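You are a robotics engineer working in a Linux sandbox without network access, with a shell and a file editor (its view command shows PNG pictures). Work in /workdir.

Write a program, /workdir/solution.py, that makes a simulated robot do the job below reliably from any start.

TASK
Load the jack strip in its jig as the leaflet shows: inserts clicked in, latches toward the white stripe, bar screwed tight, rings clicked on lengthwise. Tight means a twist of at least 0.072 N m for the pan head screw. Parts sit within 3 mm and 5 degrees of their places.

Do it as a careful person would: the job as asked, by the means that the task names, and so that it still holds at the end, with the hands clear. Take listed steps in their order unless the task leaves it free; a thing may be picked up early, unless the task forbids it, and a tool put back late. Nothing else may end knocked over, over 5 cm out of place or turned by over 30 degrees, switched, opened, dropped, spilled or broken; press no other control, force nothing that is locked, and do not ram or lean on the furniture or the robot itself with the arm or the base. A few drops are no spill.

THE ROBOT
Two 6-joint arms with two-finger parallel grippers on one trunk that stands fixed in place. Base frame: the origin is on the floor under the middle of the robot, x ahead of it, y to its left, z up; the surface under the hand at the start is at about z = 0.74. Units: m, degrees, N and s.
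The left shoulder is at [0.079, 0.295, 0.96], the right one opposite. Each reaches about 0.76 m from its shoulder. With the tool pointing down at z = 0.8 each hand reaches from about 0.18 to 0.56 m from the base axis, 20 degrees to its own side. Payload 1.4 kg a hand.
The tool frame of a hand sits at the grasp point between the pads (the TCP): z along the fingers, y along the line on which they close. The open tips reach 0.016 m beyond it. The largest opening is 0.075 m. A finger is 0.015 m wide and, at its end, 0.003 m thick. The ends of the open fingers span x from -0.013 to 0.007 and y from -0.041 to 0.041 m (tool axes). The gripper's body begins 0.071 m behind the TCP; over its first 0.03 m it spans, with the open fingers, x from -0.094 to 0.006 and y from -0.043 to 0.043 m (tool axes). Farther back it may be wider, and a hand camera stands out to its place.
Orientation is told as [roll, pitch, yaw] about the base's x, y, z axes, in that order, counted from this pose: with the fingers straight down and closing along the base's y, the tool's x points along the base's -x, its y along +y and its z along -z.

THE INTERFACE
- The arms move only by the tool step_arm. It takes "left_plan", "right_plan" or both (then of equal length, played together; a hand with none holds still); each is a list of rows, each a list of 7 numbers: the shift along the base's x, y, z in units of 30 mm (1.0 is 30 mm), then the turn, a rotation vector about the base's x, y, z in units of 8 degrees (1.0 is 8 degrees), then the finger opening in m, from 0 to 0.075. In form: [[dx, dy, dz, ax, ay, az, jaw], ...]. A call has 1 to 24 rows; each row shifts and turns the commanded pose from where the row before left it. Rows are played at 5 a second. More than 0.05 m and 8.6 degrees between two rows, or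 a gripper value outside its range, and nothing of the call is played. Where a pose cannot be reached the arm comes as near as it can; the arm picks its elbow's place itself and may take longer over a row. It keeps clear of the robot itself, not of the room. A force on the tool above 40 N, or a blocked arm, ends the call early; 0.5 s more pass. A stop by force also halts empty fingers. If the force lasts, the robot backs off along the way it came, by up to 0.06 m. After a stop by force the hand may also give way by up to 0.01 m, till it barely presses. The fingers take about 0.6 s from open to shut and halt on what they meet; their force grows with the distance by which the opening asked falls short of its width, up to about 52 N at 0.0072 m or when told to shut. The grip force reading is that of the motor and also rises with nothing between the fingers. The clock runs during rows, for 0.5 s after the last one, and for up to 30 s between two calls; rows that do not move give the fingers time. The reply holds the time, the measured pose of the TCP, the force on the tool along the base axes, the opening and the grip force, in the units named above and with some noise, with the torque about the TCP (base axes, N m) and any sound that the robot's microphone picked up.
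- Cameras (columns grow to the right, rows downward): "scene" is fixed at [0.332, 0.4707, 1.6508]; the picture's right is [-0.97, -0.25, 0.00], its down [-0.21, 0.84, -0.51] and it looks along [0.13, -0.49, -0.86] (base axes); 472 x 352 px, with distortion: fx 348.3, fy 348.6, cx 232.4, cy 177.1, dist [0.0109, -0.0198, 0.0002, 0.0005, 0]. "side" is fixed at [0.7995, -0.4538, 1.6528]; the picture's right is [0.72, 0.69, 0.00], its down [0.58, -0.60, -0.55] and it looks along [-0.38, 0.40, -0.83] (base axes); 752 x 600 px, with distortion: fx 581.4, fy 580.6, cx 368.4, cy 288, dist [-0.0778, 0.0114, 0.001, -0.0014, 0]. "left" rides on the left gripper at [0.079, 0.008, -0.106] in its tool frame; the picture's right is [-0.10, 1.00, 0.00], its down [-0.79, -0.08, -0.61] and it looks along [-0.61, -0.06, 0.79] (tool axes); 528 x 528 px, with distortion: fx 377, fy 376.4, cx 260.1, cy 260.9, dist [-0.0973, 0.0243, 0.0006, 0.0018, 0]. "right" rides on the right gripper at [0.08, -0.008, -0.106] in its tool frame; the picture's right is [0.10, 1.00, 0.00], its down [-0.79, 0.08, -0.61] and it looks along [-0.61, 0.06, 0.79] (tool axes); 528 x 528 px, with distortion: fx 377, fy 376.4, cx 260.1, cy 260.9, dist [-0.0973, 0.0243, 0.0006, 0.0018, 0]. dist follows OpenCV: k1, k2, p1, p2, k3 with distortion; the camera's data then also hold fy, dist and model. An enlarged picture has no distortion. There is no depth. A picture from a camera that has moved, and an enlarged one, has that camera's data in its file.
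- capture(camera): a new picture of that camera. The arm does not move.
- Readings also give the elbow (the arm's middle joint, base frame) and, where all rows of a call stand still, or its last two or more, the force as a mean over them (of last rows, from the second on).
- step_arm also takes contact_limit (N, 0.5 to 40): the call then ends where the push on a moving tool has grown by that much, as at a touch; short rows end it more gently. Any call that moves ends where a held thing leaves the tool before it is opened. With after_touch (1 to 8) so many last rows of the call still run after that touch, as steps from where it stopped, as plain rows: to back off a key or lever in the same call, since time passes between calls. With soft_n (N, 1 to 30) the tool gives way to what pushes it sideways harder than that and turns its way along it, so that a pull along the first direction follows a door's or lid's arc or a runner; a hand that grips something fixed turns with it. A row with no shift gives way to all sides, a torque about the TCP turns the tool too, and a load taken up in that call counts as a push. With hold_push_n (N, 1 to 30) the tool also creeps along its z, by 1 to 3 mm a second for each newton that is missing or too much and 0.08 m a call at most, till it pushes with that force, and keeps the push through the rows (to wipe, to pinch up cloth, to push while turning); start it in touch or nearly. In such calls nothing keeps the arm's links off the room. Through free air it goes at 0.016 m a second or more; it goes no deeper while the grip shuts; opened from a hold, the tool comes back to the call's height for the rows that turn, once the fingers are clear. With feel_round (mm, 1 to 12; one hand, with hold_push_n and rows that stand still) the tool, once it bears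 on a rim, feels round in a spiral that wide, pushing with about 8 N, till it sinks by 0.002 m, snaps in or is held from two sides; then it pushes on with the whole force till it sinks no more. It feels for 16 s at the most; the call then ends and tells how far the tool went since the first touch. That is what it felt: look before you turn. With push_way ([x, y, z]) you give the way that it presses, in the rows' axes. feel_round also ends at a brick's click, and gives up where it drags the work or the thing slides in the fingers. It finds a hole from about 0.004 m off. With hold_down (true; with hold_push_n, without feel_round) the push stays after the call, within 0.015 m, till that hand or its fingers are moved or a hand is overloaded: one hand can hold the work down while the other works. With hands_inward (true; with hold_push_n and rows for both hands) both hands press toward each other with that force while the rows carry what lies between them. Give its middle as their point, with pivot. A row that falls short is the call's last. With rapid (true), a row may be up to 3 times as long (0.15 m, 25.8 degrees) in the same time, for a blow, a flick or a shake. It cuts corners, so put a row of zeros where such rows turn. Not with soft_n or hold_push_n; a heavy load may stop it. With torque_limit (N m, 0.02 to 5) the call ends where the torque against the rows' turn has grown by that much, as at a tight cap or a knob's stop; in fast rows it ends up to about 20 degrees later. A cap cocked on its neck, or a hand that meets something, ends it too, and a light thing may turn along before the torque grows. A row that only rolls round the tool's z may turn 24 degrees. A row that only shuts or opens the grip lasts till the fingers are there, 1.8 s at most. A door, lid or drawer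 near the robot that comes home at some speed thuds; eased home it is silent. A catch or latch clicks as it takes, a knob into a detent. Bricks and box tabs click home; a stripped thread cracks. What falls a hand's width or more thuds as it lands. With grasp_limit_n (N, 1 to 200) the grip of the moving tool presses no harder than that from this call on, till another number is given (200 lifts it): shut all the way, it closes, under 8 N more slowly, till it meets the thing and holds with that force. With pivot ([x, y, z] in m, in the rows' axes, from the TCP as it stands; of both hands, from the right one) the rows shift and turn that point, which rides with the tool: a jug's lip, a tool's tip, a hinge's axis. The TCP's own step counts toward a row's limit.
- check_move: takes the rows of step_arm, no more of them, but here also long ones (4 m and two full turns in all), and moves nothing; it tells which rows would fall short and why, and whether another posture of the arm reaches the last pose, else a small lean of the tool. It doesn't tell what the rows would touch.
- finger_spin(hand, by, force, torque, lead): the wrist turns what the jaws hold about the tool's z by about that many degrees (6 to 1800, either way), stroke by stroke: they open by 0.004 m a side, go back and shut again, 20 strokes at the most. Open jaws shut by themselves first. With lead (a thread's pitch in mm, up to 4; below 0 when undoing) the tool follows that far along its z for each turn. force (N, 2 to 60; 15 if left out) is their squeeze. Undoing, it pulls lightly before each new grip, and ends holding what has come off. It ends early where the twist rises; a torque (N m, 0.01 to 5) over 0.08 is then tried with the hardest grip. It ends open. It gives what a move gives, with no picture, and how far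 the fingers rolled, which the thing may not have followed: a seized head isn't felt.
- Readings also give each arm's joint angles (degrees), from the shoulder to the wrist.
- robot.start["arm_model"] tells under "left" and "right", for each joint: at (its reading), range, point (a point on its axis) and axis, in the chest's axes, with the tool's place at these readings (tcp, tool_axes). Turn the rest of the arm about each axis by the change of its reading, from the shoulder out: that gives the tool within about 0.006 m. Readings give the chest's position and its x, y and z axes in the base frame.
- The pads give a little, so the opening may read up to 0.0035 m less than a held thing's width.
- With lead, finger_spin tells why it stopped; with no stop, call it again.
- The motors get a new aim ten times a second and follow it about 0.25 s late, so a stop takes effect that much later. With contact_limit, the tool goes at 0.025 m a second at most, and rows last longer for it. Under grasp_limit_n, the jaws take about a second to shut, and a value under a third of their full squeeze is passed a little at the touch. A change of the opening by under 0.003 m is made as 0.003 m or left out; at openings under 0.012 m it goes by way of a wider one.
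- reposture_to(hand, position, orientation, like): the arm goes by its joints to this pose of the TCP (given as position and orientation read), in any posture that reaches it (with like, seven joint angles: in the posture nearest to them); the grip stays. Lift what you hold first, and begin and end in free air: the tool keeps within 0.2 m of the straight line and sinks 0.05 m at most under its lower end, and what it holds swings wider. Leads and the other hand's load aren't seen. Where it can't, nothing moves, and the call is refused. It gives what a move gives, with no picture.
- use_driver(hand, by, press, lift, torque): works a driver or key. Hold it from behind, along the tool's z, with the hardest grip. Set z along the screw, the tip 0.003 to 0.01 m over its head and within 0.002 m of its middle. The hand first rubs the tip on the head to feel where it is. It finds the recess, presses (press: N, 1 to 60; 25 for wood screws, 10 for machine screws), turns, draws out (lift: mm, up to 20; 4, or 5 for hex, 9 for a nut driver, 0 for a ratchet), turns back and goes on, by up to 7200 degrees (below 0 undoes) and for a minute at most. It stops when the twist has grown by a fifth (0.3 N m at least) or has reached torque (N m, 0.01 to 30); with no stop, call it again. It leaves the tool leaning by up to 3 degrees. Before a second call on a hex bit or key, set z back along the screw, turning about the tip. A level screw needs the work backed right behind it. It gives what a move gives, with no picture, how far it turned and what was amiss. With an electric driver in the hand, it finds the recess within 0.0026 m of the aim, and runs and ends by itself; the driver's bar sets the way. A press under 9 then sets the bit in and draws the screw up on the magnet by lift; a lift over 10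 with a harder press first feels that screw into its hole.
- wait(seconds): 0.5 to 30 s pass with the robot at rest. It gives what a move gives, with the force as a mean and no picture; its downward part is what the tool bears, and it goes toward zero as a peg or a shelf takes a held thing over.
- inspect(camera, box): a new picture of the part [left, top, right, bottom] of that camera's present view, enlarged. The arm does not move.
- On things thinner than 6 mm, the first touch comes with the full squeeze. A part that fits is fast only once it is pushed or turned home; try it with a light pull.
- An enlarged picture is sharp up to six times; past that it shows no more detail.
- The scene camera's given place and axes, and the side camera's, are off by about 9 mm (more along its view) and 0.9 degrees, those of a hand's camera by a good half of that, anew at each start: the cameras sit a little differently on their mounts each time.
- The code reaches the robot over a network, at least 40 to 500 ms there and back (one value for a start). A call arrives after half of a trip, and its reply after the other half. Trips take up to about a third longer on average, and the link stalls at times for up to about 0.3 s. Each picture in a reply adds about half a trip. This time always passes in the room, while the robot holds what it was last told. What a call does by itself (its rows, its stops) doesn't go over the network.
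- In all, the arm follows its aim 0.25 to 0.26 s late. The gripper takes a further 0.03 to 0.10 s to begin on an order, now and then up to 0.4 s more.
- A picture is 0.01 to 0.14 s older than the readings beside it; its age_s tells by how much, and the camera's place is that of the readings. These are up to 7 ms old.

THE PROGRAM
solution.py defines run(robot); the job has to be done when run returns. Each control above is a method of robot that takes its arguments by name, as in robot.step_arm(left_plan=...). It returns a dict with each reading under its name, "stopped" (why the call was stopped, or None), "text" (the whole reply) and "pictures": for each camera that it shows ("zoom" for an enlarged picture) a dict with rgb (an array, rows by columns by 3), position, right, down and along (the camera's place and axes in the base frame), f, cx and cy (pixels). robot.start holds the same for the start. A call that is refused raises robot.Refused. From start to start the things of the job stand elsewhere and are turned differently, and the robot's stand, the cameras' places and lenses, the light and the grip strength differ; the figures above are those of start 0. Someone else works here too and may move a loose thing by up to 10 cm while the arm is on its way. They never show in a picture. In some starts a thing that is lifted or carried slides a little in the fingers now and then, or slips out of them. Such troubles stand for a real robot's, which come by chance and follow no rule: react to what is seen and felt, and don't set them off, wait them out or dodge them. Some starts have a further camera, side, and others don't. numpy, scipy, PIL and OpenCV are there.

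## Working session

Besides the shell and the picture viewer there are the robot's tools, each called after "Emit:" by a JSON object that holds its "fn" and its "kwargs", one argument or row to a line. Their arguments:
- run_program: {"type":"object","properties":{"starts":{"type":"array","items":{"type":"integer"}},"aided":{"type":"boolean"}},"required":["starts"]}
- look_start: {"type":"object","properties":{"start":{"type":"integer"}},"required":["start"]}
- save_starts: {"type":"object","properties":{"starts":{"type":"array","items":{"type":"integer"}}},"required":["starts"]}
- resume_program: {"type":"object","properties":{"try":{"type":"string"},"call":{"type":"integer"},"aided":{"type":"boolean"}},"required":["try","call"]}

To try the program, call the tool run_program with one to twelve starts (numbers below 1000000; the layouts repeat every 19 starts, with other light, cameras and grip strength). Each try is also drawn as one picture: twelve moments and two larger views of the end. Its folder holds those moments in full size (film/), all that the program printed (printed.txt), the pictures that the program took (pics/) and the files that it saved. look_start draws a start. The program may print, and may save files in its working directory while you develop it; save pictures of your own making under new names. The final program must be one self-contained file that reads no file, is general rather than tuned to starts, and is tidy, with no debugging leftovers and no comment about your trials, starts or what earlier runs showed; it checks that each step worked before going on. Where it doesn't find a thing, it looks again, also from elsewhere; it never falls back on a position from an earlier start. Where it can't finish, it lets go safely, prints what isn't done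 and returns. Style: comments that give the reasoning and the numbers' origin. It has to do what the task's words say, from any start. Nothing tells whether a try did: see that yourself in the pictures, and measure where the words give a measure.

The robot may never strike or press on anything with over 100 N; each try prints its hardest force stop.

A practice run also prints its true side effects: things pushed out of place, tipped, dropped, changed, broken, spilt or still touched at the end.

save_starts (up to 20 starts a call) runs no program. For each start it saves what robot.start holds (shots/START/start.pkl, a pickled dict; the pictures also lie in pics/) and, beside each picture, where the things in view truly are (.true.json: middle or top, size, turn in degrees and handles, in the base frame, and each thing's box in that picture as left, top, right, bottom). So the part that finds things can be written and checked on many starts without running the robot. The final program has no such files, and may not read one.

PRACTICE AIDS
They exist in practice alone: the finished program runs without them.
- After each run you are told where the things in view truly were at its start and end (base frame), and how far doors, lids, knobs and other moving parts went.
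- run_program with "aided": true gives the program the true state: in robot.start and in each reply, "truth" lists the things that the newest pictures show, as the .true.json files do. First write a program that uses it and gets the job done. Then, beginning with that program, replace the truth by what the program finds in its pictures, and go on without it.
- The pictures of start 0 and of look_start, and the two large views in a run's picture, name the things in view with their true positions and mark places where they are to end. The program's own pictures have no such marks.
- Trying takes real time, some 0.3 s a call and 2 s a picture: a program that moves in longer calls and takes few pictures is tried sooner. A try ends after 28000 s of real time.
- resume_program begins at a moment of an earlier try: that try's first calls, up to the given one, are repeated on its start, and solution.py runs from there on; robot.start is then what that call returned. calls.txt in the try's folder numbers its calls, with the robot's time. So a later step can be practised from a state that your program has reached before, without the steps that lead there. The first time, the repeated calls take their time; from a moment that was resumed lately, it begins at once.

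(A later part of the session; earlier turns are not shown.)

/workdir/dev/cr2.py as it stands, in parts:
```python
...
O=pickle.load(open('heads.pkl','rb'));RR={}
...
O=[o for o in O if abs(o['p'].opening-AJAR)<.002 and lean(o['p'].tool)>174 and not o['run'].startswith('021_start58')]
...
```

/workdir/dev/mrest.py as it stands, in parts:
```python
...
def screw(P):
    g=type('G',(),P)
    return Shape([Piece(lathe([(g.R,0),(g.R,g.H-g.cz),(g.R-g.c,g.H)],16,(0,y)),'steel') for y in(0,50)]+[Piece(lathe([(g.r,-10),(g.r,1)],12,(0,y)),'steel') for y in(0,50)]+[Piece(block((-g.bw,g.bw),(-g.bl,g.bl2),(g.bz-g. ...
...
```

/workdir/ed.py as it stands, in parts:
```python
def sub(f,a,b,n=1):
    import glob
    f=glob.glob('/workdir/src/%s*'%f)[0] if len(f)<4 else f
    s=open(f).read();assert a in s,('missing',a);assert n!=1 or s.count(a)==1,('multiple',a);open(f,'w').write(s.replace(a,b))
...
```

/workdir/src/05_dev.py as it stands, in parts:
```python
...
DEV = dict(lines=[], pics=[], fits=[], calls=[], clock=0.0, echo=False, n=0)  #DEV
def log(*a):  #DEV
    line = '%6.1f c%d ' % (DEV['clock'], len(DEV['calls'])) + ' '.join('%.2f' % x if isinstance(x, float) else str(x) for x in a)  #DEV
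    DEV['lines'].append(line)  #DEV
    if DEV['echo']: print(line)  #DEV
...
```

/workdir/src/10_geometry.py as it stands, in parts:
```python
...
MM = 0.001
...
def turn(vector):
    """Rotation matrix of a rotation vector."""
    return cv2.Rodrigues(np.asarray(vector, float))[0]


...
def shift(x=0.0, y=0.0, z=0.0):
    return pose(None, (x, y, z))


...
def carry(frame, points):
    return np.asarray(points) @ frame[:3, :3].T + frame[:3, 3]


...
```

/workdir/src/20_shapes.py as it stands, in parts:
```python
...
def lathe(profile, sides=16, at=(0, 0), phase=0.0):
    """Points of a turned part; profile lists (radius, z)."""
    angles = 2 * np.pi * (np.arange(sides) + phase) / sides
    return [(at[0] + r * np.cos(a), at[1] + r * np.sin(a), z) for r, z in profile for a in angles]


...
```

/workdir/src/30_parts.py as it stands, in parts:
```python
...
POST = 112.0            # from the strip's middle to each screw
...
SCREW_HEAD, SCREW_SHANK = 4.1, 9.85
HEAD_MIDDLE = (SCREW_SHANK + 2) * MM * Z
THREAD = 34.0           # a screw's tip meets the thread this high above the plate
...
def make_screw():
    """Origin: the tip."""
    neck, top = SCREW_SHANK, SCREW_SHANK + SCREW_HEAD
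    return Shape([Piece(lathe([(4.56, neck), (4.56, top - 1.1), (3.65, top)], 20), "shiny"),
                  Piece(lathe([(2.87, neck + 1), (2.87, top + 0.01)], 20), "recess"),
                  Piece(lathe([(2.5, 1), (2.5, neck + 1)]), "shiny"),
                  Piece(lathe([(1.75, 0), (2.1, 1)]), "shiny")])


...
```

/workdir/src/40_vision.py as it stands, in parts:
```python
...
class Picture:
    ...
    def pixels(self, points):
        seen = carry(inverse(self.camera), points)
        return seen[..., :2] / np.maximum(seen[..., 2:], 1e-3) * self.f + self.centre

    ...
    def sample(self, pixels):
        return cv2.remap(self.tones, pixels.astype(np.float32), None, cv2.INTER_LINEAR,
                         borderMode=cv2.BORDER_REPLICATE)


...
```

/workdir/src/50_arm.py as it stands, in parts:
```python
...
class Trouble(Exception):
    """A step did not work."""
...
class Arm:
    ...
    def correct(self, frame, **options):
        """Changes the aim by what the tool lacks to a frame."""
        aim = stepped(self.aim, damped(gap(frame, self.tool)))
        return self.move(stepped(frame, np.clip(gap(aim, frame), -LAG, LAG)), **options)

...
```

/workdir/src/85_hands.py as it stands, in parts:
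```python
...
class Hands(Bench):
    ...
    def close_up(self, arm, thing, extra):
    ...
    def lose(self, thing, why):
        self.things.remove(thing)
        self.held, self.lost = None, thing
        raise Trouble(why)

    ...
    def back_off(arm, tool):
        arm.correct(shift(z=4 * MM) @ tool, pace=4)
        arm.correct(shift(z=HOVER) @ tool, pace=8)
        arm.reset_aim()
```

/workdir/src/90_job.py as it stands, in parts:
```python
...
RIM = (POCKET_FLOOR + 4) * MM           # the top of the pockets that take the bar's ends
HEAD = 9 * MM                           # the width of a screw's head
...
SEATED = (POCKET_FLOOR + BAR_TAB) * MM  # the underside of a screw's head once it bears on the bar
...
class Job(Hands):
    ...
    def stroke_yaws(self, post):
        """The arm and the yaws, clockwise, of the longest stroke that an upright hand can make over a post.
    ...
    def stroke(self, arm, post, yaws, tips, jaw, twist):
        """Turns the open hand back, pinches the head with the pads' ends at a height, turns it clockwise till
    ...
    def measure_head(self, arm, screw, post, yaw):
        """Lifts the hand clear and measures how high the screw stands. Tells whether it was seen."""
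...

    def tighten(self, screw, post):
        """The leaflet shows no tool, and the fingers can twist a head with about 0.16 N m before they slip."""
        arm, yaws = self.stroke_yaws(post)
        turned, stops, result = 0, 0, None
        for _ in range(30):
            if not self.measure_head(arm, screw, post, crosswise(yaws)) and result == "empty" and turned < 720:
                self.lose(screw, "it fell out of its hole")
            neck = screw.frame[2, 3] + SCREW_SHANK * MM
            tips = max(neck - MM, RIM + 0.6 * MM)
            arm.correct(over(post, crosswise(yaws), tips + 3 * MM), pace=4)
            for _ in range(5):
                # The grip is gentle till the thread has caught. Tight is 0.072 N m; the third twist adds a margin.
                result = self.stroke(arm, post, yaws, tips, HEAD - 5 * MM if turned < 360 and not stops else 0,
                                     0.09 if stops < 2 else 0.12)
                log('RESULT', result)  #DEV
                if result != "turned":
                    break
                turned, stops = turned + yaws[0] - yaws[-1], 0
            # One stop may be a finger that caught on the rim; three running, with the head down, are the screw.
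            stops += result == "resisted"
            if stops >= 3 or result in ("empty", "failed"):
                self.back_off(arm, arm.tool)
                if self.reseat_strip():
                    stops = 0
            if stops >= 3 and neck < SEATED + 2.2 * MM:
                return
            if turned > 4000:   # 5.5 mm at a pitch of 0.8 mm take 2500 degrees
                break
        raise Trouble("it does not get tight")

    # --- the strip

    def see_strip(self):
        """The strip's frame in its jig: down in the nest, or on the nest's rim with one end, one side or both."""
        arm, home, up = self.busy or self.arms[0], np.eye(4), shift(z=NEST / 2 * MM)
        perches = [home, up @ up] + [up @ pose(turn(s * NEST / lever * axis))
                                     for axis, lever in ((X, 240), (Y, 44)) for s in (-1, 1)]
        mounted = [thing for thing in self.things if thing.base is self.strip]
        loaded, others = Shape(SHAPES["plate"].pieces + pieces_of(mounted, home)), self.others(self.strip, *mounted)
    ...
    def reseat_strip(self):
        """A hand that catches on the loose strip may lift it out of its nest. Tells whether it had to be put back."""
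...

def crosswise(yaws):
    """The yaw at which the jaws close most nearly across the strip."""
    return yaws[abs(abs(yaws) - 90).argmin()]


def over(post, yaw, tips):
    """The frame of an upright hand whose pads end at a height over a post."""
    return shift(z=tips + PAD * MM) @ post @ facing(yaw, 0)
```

```bash
cd /workdir && cp -r src old/src7 && cat ed.py build.py && cat > /tmp/p.py <<'E'
from ed import *
s=open('src/90_job.py').read()
a=s.index('    def tighten(self, screw, post):');b=s.index('    # --- the strip')
s=s[:a]+'''    def tighten(self, screw, post):
        """The leaflet shows no tool, and the fingers can twist a head with about 0.16 N m before they slip."""
        arm, yaws = self.stroke_yaws(post)
        turned, result = 0, None
        crosses = []   # how the head looked after each of the latest strokes, as long as they all met resistance
        for _ in range(45):
            if not self.measure_head(arm, screw, post, crosswise(yaws)) and result == "empty" and turned < 720:
                self.lose(screw, "it fell out of its hole")
            neck = screw.frame[2, 3] + SCREW_SHANK * MM
            if result == "resisted":
                crosses.append(see_cross(self.close_up(arm, screw, 0.01), screw.frame))
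            if len(crosses) == 3:
                # Friction can stop a stroke too, but then the head has gone along by 20 degrees or more.
                log('CROSS', *map(turn_between, crosses, crosses[1:]))  #DEV
                seated = neck < SEATED + 1.8 * MM and max(map(turn_between, crosses, crosses[1:])) < 12
                if not self.reseat_strip() and seated:
                    return
                result, crosses = None, crosses[1:]
                continue
            tips = max(neck - MM, RIM + 0.6 * MM)
            arm.correct(over(post, crosswise(yaws), tips + 3 * MM), pace=4)
            for _ in range(5):
                # The grip is gentle till the thread has caught. Tight is 0.072 N m; the third twist adds a margin.
                result = self.stroke(arm, post, yaws, tips, HEAD - 5 * MM if turned < 360 and not crosses else 0,
                                     0.09 if len(crosses) < 2 else 0.12)
                log('RESULT', result)  #DEV
                if result != "turned":
                    break
                turned, crosses = turned + yaws[0] - yaws[-1], []
            if result in ("empty", "failed"):
                self.back_off(arm, arm.tool)
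                self.reseat_strip()
            if turned > 4000:   # 4.8 mm of thread at a pitch of 0.8 mm take 2160 degrees
                break
        raise Trouble("it does not get tight")

'''+s[b:]
s=s.replace('''def crosswise(yaws):''','''def see_cross(picture, screw):
    """How the brightness changes, degree by degree, round the far wall of a head's recess: a cone with four slots."""
    top = carry(screw, (SCREW_SHANK + SCREW_HEAD) * MM * Z)
    sight = top - picture.eye
    radii, angles = np.meshgrid(np.linspace(2, 2.6, 4), np.arctan2(sight[1], sight[0]) + np.radians(np.arange(-90, 91)))
    wall = top + np.dstack([radii * np.cos(angles), radii * np.sin(angles), 0.9 * (radii - RECESS)]) * MM
    return np.diff(cv2.GaussianBlur(picture.sample(picture.pixels(wall))[..., 0], (0, 0), 2).mean(1))


def turn_between(before, after):
    """The degrees between two sights of a cross, which looks the same every quarter turn."""
    likeness = np.correlate(before, after, "full")
    degrees = np.bincount((np.arange(len(likeness)) - len(before) + 1) % 90, likeness).argmax()
    return min(degrees, 90 - degrees)


def crosswise(yaws):''')
open('src/90_job.py','w').write(s)
sub('30','lathe([(2.87, neck + 1), (2.87, top + 0.01)], 20)','lathe([(RECESS, neck + 1), (RECESS, top + 0.01)], 20)')
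sub('30','HEAD_MIDDLE =','RECESS = 2.87           # the radius of the recess in a screw\'s head\nHEAD_MIDDLE =')
E
cp /tmp/p.py p_.py && python3 p_.py && rm p_.py && cd dev && sed -i '/^def phase/,$d' cr2.py && cat >> cr2.py <<'E'
P=[see_cross(o['p'],shift(0,o['s']*POST*MM,o['frame'][2,3])) for o in O];Q=[see_cross(o['p'],o['frame']) for o in O]
for P in (P,Q):
  E=[]
  for i in range(1,len(O)):
    if O[i]['run']==O[i-1]['run'] and O[i]['s']==O[i-1]['s']:
        E.append((abs((O[i-1]['yaw']-O[i]['yaw']+45)%90-45),turn_between(P[i-1],P[i])))
  E=np.array(E);err=abs(E[:,0]-E[:,1])
  print(len(E),'median %.1f 95%% %.1f max %.0f'%(np.median(err),np.percentile(err,95),err.max()),'still->moved',((E[:,0]<7)&(E[:,1]>=12)).sum(),'of',(E[:,0]<7).sum(),'moved->still',((E[:,0]>19)&(E[:,1]<12)).sum(),'of',(E[:,0]>19).sum())
E
python3 cr2.py
```

```text
def sub(f,a,b,n=1):
    import glob
    f=glob.glob('/workdir/src/%s*'%f)[0] if len(f)<4 else f
    s=open(f).read();assert a in s,('missing',a);assert n!=1 or s.count(a)==1,('multiple',a);open(f,'w').write(s.replace(a,b))
def between(f,a,b,new):
    import glob
    f=glob.glob('/workdir/src/%s*'%f)[0]
    s=open(f).read();i=s.index(a);j=s.index(b,i+1) if b else len(s);open(f,'w').write(s[:i]+new+s[j:])
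import sys,glob
# build.py [final | dev/eN.py]
a=sys.argv[1] if len(sys.argv)>1 else ''
t=''.join(open(f).read() for f in sorted(glob.glob('/workdir/src/*.py')))
if a=='final': t=''.join(l for l in t.splitlines(True) if not l.rstrip().endswith('#DEV'))
elif a: t+=open(a).read()
compile(t,'solution.py','exec');open('/workdir/solution.py','w').write(t);print(t.count('\n'),'lines')
420 median 4.0 95% 15.0 max 35 still->moved 5 of 69 moved->still 6 of 124
420 median 1.0 95% 3.0 max 6 still->moved 0 of 69 moved->still 0 of 124
```

```bash
cd /workdir && sed -n '1,82p;148,400p' src/85_hands.py
```

```text
# ---------------------------------------------------------------------------
# Handling: picking up, lining up, setting down
# ---------------------------------------------------------------------------

PAD_GIVE = 4.2 * MM  # the opening reads up to 3.5 mm less than a held thing's width
IN_HOLE = spread((0.4, 0.4, 1), (8, 8, 1))   # how loose a screw stands in a hole


def along_axes(frame, deviations):
    """The covariance for standard deviations along and about a frame's axes."""
    axes = np.kron(np.eye(2), frame[:3, :3])
    return axes @ np.diag(deviations ** 2) @ axes.T


def pieces_of(things, origin):
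    """The pieces of several things, as seen from one frame."""
    return [Piece(carry(inverse(origin) @ frame, piece.points) / MM, PAINTS[piece.paint])
            for shape, frame in things for piece in shape.pieces]


def settled(picture, thing, guess, loose, others):
    """The best of several fits that start along the line on which a picture tells the least."""
    way = guess[:3, 1] if thing.kind == "bar" else unit(guess[:3, 3] - picture.eye)
    return max((Fit(picture, thing.shape, shift(*step * MM * way) @ guess, loose, others, (12, 6, 3))
                for step in (-4, -2, 0, 2, 4)), key=lambda fit: fit.score)


def leaning(picture, thing, guess, degrees, loose, others):
    """The best fit of a thing that may lean any way by some degrees and be 4 mm off."""
    steps = np.radians(np.linspace(-degrees, degrees, 5))
    guesses = [guess @ pose(turn([about_x, about_y, 0])) for about_x in steps for about_y in steps]
    return best_fit(picture, thing.shape, guesses, picture.span(guess[:3, 3], 4 * MM), loose, others, tries=5)


def between_pads(picture, thing, tool, hold, others):
    """The likeliest fit of a thing that was last known to be held so."""
    guess, round_ = tool @ hold, thing.kind == "screw"
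    loose = along_axes(tool, spread((2, 0.7, 2), 6 if round_ else (2, 4, 2)))
    if thing.kind == "bar":   # the flat pads tell the roll of so thin a thing better than pictures do
        loose = along_axes(guess, spread((0.7, 2, 2), (4, 0.05, 2)))
    slid = slide(picture, thing.shape, guess, picture.span(guess[:3, 3], 8 * MM), others)[0]
    fits = [settled(picture, thing, start, loose, others) for start in (guess, slid)]
    if max(fit.score for fit in fits) < 0.55 and thing.kind != "bar":
        fits.append(leaning(picture, thing, guess, 14, loose, others))
    # Flat faces seldom swivel, and a false swivel of 14 degrees can gain 0.1 by hiding faint edges.
    per_radian = 0.1 if round_ else 0.5
    return max(fits, key=lambda fit: fit.score - per_radian * np.linalg.norm(gap(fit.frame, guess)[3:]))


class Hands(Bench):
    # --- close looks

    def close_up(self, arm, thing, extra):
        if self.held:
            self.check_grip(self.busy)
            self.held.frame = self.busy.tool @ self.hold
        picture = arm.look(thing.middle, thing.shape.size + extra)
        if arm is self.watcher:
            picture.blinds.append((make_hand(self.busy.opening), self.busy.tool))
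        return picture

    def tie(self, arm, thing, extra=0.06):
        """Ties the arm to the strip by a picture of what is round a thing. Returns that picture."""
        picture, shape = self.close_up(arm, thing, extra), self.strip.shape
        # The strip's play in its jig looks like a roll of a degree or more, so the calibration's roll is kept.
        others, loose = self.others(self.strip), spread(3, (0.3, 0.02, 0.3))
        fit = Fit(picture, shape, np.eye(4), loose, others, (24, 10, 4))
        if fit.score < CLEAR:
            wider = best_fit(picture, shape, [np.eye(4)], picture.span(thing.middle, 8 * MM), loose, others)
            fit = max(fit, wider, key=lambda fit: fit.score)
        # The long edges match anywhere along the strip, so the short ones get their chance further on.
        fit = max([fit] + [Fit(picture, shape, np.eye(4), loose, others, start=fit.frame @ shift(y=along * MM))
                           for along in (-7, -3, 3, 7)],
                  key=lambda fit: fit.score - 3 * abs(fit.frame[1, 3]))
        noted('tie', picture, 'strip', fit.frame, fit.score, others, moved=str(gap(fit.frame @ thing.frame, thing.frame)[:3] * 1e3))  #DEV
        if fit.score > FAINT:
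            arm.anchor(fit.frame)
            picture.camera = inverse(fit.frame) @ picture.camera
            picture.blinds = [(shape, inverse(fit.frame) @ frame) for shape, frame in picture.blinds]
            numbered(arm, DEV['pics'][picture.number]['data'], picture)  #DEV
        return picture

    def see_knocked(self, arm):
        """Like see_held, for a thing that a knock may have swung far round between the pads."""
        if self.see_held(arm) or self.held.kind == "bar":
            return
        thing, picture, pads = self.held, self.close_up(arm, self.held, 0.04), shift(z=10 * MM)
        guesses = [arm.tool @ pads @ spin(Y, angle) @ inverse(pads) @ self.hold for angle in range(-90, 91, 10)]
        fit = best_fit(picture, thing.shape, guesses, picture.span(thing.middle, 8 * MM),
                       along_axes(arm.tool, spread((3, 0.7, 3), (2, 8, 2))), self.others(thing), tries=6)
        noted('knocked', picture, thing.kind, fit.frame, fit.score, self.others(thing), moved=str(gap(inverse(arm.tool) @ fit.frame, self.hold) * U))  #DEV
        if fit.score > GOOD:
            self.hold = inverse(arm.tool) @ fit.frame

    def side_view(self, thing):
        """A hand's own camera looks along the bar and the rings, and so tells their place along the strip
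        only to 3 mm. This is their fit in a picture by the other hand, which sees them from the side."""
        picture = self.tie(self.watch(thing.middle), thing, max(0.2 - thing.shape.size, 0.02))
        loose = along_axes(spin(Z, yaw_of(self.busy.tool)), spread((3, 0.15, 2), (0.05, 2, 0.2)))
        fit = max((Fit(picture, thing.shape, thing.frame, loose, self.others(thing), (12, 6, 3),
                       shift(y=along * MM) @ thing.frame) for along in (-6, -3, 0, 3, 6)), key=lambda fit: fit.score)
        noted('side', picture, thing.kind, fit.frame, fit.score, self.others(thing), moved=str(gap(fit.frame, thing.frame) * U))  #DEV
        return fit

    # --- picking up

    def read_latch(self, arm, insert):
        """The latch shows best from the insert's sides."""
        for side in (0, 180):
            self.vantage(arm, insert.middle, 0.17, (heading(insert.frame) + side + 270) % 360 - 180)
            self.spot(arm, insert)

    def hover(self, thing, route):
        """Brings the best hand over a thing and measures it from there. Returns the arm, the grip and its width."""
        for attempt in range(4):   # a close look may change the best grip
            cost, arm, tool, width = route.taking(thing.frame)
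            log('take', thing.kind, cost, arm.side, width * 1e3, Rotation.from_matrix(tool[:3, :3] @ FINGERS_DOWN).as_euler('xyz', degrees=True).round())  #DEV
            if np.isinf(cost):
                raise Trouble("no hand can get a grip on it")
            grip = inverse(thing.frame) @ tool
            if thing.kind == "bar":
                self.spot_bar(arm, thing)
                tool = thing.frame @ grip
            self.travel(arm, shift(z=HOVER) @ tool, jaw=width + 2 * ROOMY)
            if not self.spot(arm, thing):
                self.lose(thing, "it is no longer where it was seen")
            if thing.kind in INSERT_TOPS and thing.sure < 1.5 and not attempt:   # a clear look gives 3 to 5
                self.read_latch(arm, thing)
            elif np.linalg.norm(gap(thing.frame @ grip, tool)[3:]) < 0.3 and arm.reaches([thing.frame @ grip], 0):
                return arm, grip, width
        raise Trouble("it can't be made out well enough")

    def pick(self, thing, route):
        """Takes a thing and lifts it."""
        arm, grip, width = self.hover(thing, route)
        tool = thing.frame @ grip
        arm.move(shift(z=10 * MM) @ tool, pace=10)
        arm.correct(tool, pace=5)
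        arm.settle(tool, (1.5, 0.8, 1.0) if thing.base else (2.0, 2.0, 1.5))
        if thing.kind == "screw" and thing.base:
            tool = self.centre_on_head(arm, thing, tool)
        log('at grip', gap(arm.tool, tool) * U)  #DEV
        if np.linalg.norm(gap(arm.tool, tool)[:3]) > 5 * MM:
            raise Trouble("something is in the fingers' way")
        self.pinch(arm, width)
        log('gripped', gap(arm.tool, tool) * U)  #DEV
        if not width - PAD_GIVE < arm.opening < width + 2 * MM:
            raise Trouble("the grip missed it")
        thing.base = None
        self.held, self.width = thing, width
        self.hold = self.squeezed(inverse(arm.tool) @ thing.frame, inverse(grip))
        arm.move(shift(z=HOVER) @ tool, pace=6)
        self.see_held(arm)

    def centre_on_head(self, arm, screw, tool):
        """Jaws that shut 1 mm off its middle tip a screw by 7 degrees, and the joints' play is more than that."""
        for _ in range(3):
            picture = self.close_up(arm, screw, 0.01)
            fit = leaning(picture, screw, screw.frame, 12, IN_HOLE, self.others(screw))
            noted('head', picture, 'screw', fit.frame, fit.score, self.others(screw), at=str(carry(inverse(arm.tool) @ fit.frame, HEAD_MIDDLE) * 1e3), goal=str(carry(inverse(tool) @ fit.frame, HEAD_MIDDLE) * 1e3))  #DEV
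            if convincing(fit, screw):
                tool = tool @ shift(y=carry(inverse(tool) @ fit.frame, HEAD_MIDDLE)[1])
            if abs(carry(inverse(tool), arm.tool[:3, 3])[1]) < 0.4 * MM:
                break
            arm.settle(tool, (1.5, 0.4, 1.0))
        return tool

    def check_grip(self, arm):
        if self.held and arm.opening < self.width - PAD_GIVE:
            self.held.frame = arm.tool @ self.hold
            self.lose(self.held, "it slipped out of the fingers")

    def lose(self, thing, why):
        self.things.remove(thing)
        self.held, self.lost = None, thing
        raise Trouble(why)

    @staticmethod
    def pinch(arm, width):
        """Shuts the jaws on a width; on a small round thing more gently, by aiming only 5 mm inside it."""
        arm.grip(width - 5 * MM if width < 10 * MM else 0, rest=3)

    @staticmethod
    def squeezed(hold, planned):
        """The pads centre a thing and turn it flat between them; the rest of its offset stays."""
        return stepped(planned, gap(hold, planned) * (1, 0, 1, 0, 1, 0))

    # --- putting down

    def miss(self, arm, goal, in_view=False):
        """How far the held thing is from a frame over the strip. Where it is in view, its hold is measured anew."""
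        picture = self.tie(arm, self.held)
        if in_view:
            self.see_held(arm, picture)
        if self.held.kind in ("bar", "ring"):
            self.held.frame = arm.tool @ self.hold
            fit = self.side_view(self.held)
            if fit.score > FAINT:
                arm.anchor(shift(*gap(self.held.frame, fit.frame)[:3]))
                self.hold = inverse(arm.tool) @ fit.frame
        log('miss', gap(arm.tool @ self.hold, goal) * U)  #DEV
        return gap(arm.tool @ self.hold, goal)

    def line_up(self, arm, goal, within, in_view):
        """Brings the held thing to a frame over the strip."""
        for _ in range(6):
            if (abs(self.miss(arm, goal, in_view)) < within).all():
                break
            arm.correct(goal @ inverse(self.hold), pace=8)

    def offer(self, arm, target, depth):
        """Holds the thing just over a place on the strip that it enters depth deep."""
        points = np.vstack([hand_cloud(arm, arm.opening), carry(self.hold, self.held.shape.cloud(3 * MM))])
        # The first look is from where even an error of 7 mm would touch nothing.
        high = max(6 * MM - self.ground().room([target @ inverse(self.hold)], points, [7])[0, 0], depth + 10 * MM)
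        degrees = {"screw": 2.5, "bar": (0.6, 1.5, 0.4)}.get(self.held.kind, 0.8)
        arm.clicked = False
        self.travel(arm, shift(z=high) @ target @ inverse(self.hold))
        self.line_up(arm, shift(z=high) @ target, spread((1.2, 1.2, 3), degrees), True)
        arm.rise(depth + 4 * MM - high, pace=5)
        self.line_up(arm, shift(z=depth + 4 * MM) @ target, spread((0.8, 0.8, 2), degrees), self.held.kind not in INSERT_TOPS)

    def land(self, arm, target, depth):
        """Lowers the held thing onto its hole; aiming 5 mm below the rim presses with about 7 N. Returns the miss."""
        for _ in range(3):
            arm.rise(depth - 5 * MM - gap(arm.tool @ self.hold, target)[2], pace=2)
            miss = self.miss(arm, target)
            log('over', miss * U)  #DEV
            if miss[2] < depth + 0.8 * MM or arm.clicked:
                return miss
            if miss[2] > depth + 5 * MM:
                break
            # It can't rest above the rim. So the pictures erred where they tell the least: along the line of sight.
            frame = arm.tool @ self.hold
            sight = frame[:3, 3] - carry(arm.tool, arm.mount[:3, 3])
            self.hold = inverse(arm.tool) @ shift(*sight * (depth - miss[2]) / sight[2]) @ frame
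            arm.rise(miss[2] - depth + 9 * MM, pace=3)
            self.line_up(arm, shift(z=depth + 4 * MM) @ target, spread((0.8, 0.8, 2), 2.5), False)
        raise Trouble("it landed on something")

    def lower(self, arm, target, depth, entered):
        """Lowers the held thing, and works it toward its hole till the miss passes a test. Tells whether it did."""
        miss, nudges = self.land(arm, target, depth), 0
        for _ in range(7):
            if arm.clicked or entered(miss) or nudges == 3:
                break
            way = -miss * (1, 1, 0, 0, 0, 1)
            # Beyond its hole's chamfer, friction holds a thing better than the soft arm can drag it: it has to hop.
            if not nudges and abs(miss[:2]).max() > 0.9 * MM and miss[2] > depth - 0.7 * MM:
                log('HOP')  #DEV
                aim, up = stepped(arm.aim, damped(way)), shift(z=gap(arm.tool, arm.aim)[2] + 7 * MM)
                arm.play(arm.postures([up @ arm.aim, up @ aim, aim])[0], pace=2.5)
            else:
                arm.move(shift(z=-1.5 * MM) @ stepped(arm.aim, way), pace=1)
                nudges += 1
            miss = self.miss(arm, target)
            log('over', miss * U)  #DEV
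        return arm.clicked or entered(miss)

    def set_down(self, arm, target):
        tool = target @ inverse(self.hold)
        self.travel(arm, shift(z=15 * MM) @ tool)
        arm.correct(shift(z=5 * MM) @ tool, pace=10)
        arm.correct(shift(z=-4 * MM) @ tool, pace=3)   # the soft arm presses with about 1.4 N for each millimetre
        self.let_go(arm, ROOMY)

    def let_go(self, arm, spare):
        """Opens the jaws and lifts them clear."""
        if self.held:
            self.held.frame = arm.tool @ self.hold
        self.held = None
        tool = arm.tool
        arm.grip(arm.opening + MM + 2 * spare, rest=2)
        self.back_off(arm, tool)

    @staticmethod
    def back_off(arm, tool):
        arm.correct(shift(z=4 * MM) @ tool, pace=4)
        arm.correct(shift(z=HOVER) @ tool, pace=8)
        arm.reset_aim()
```

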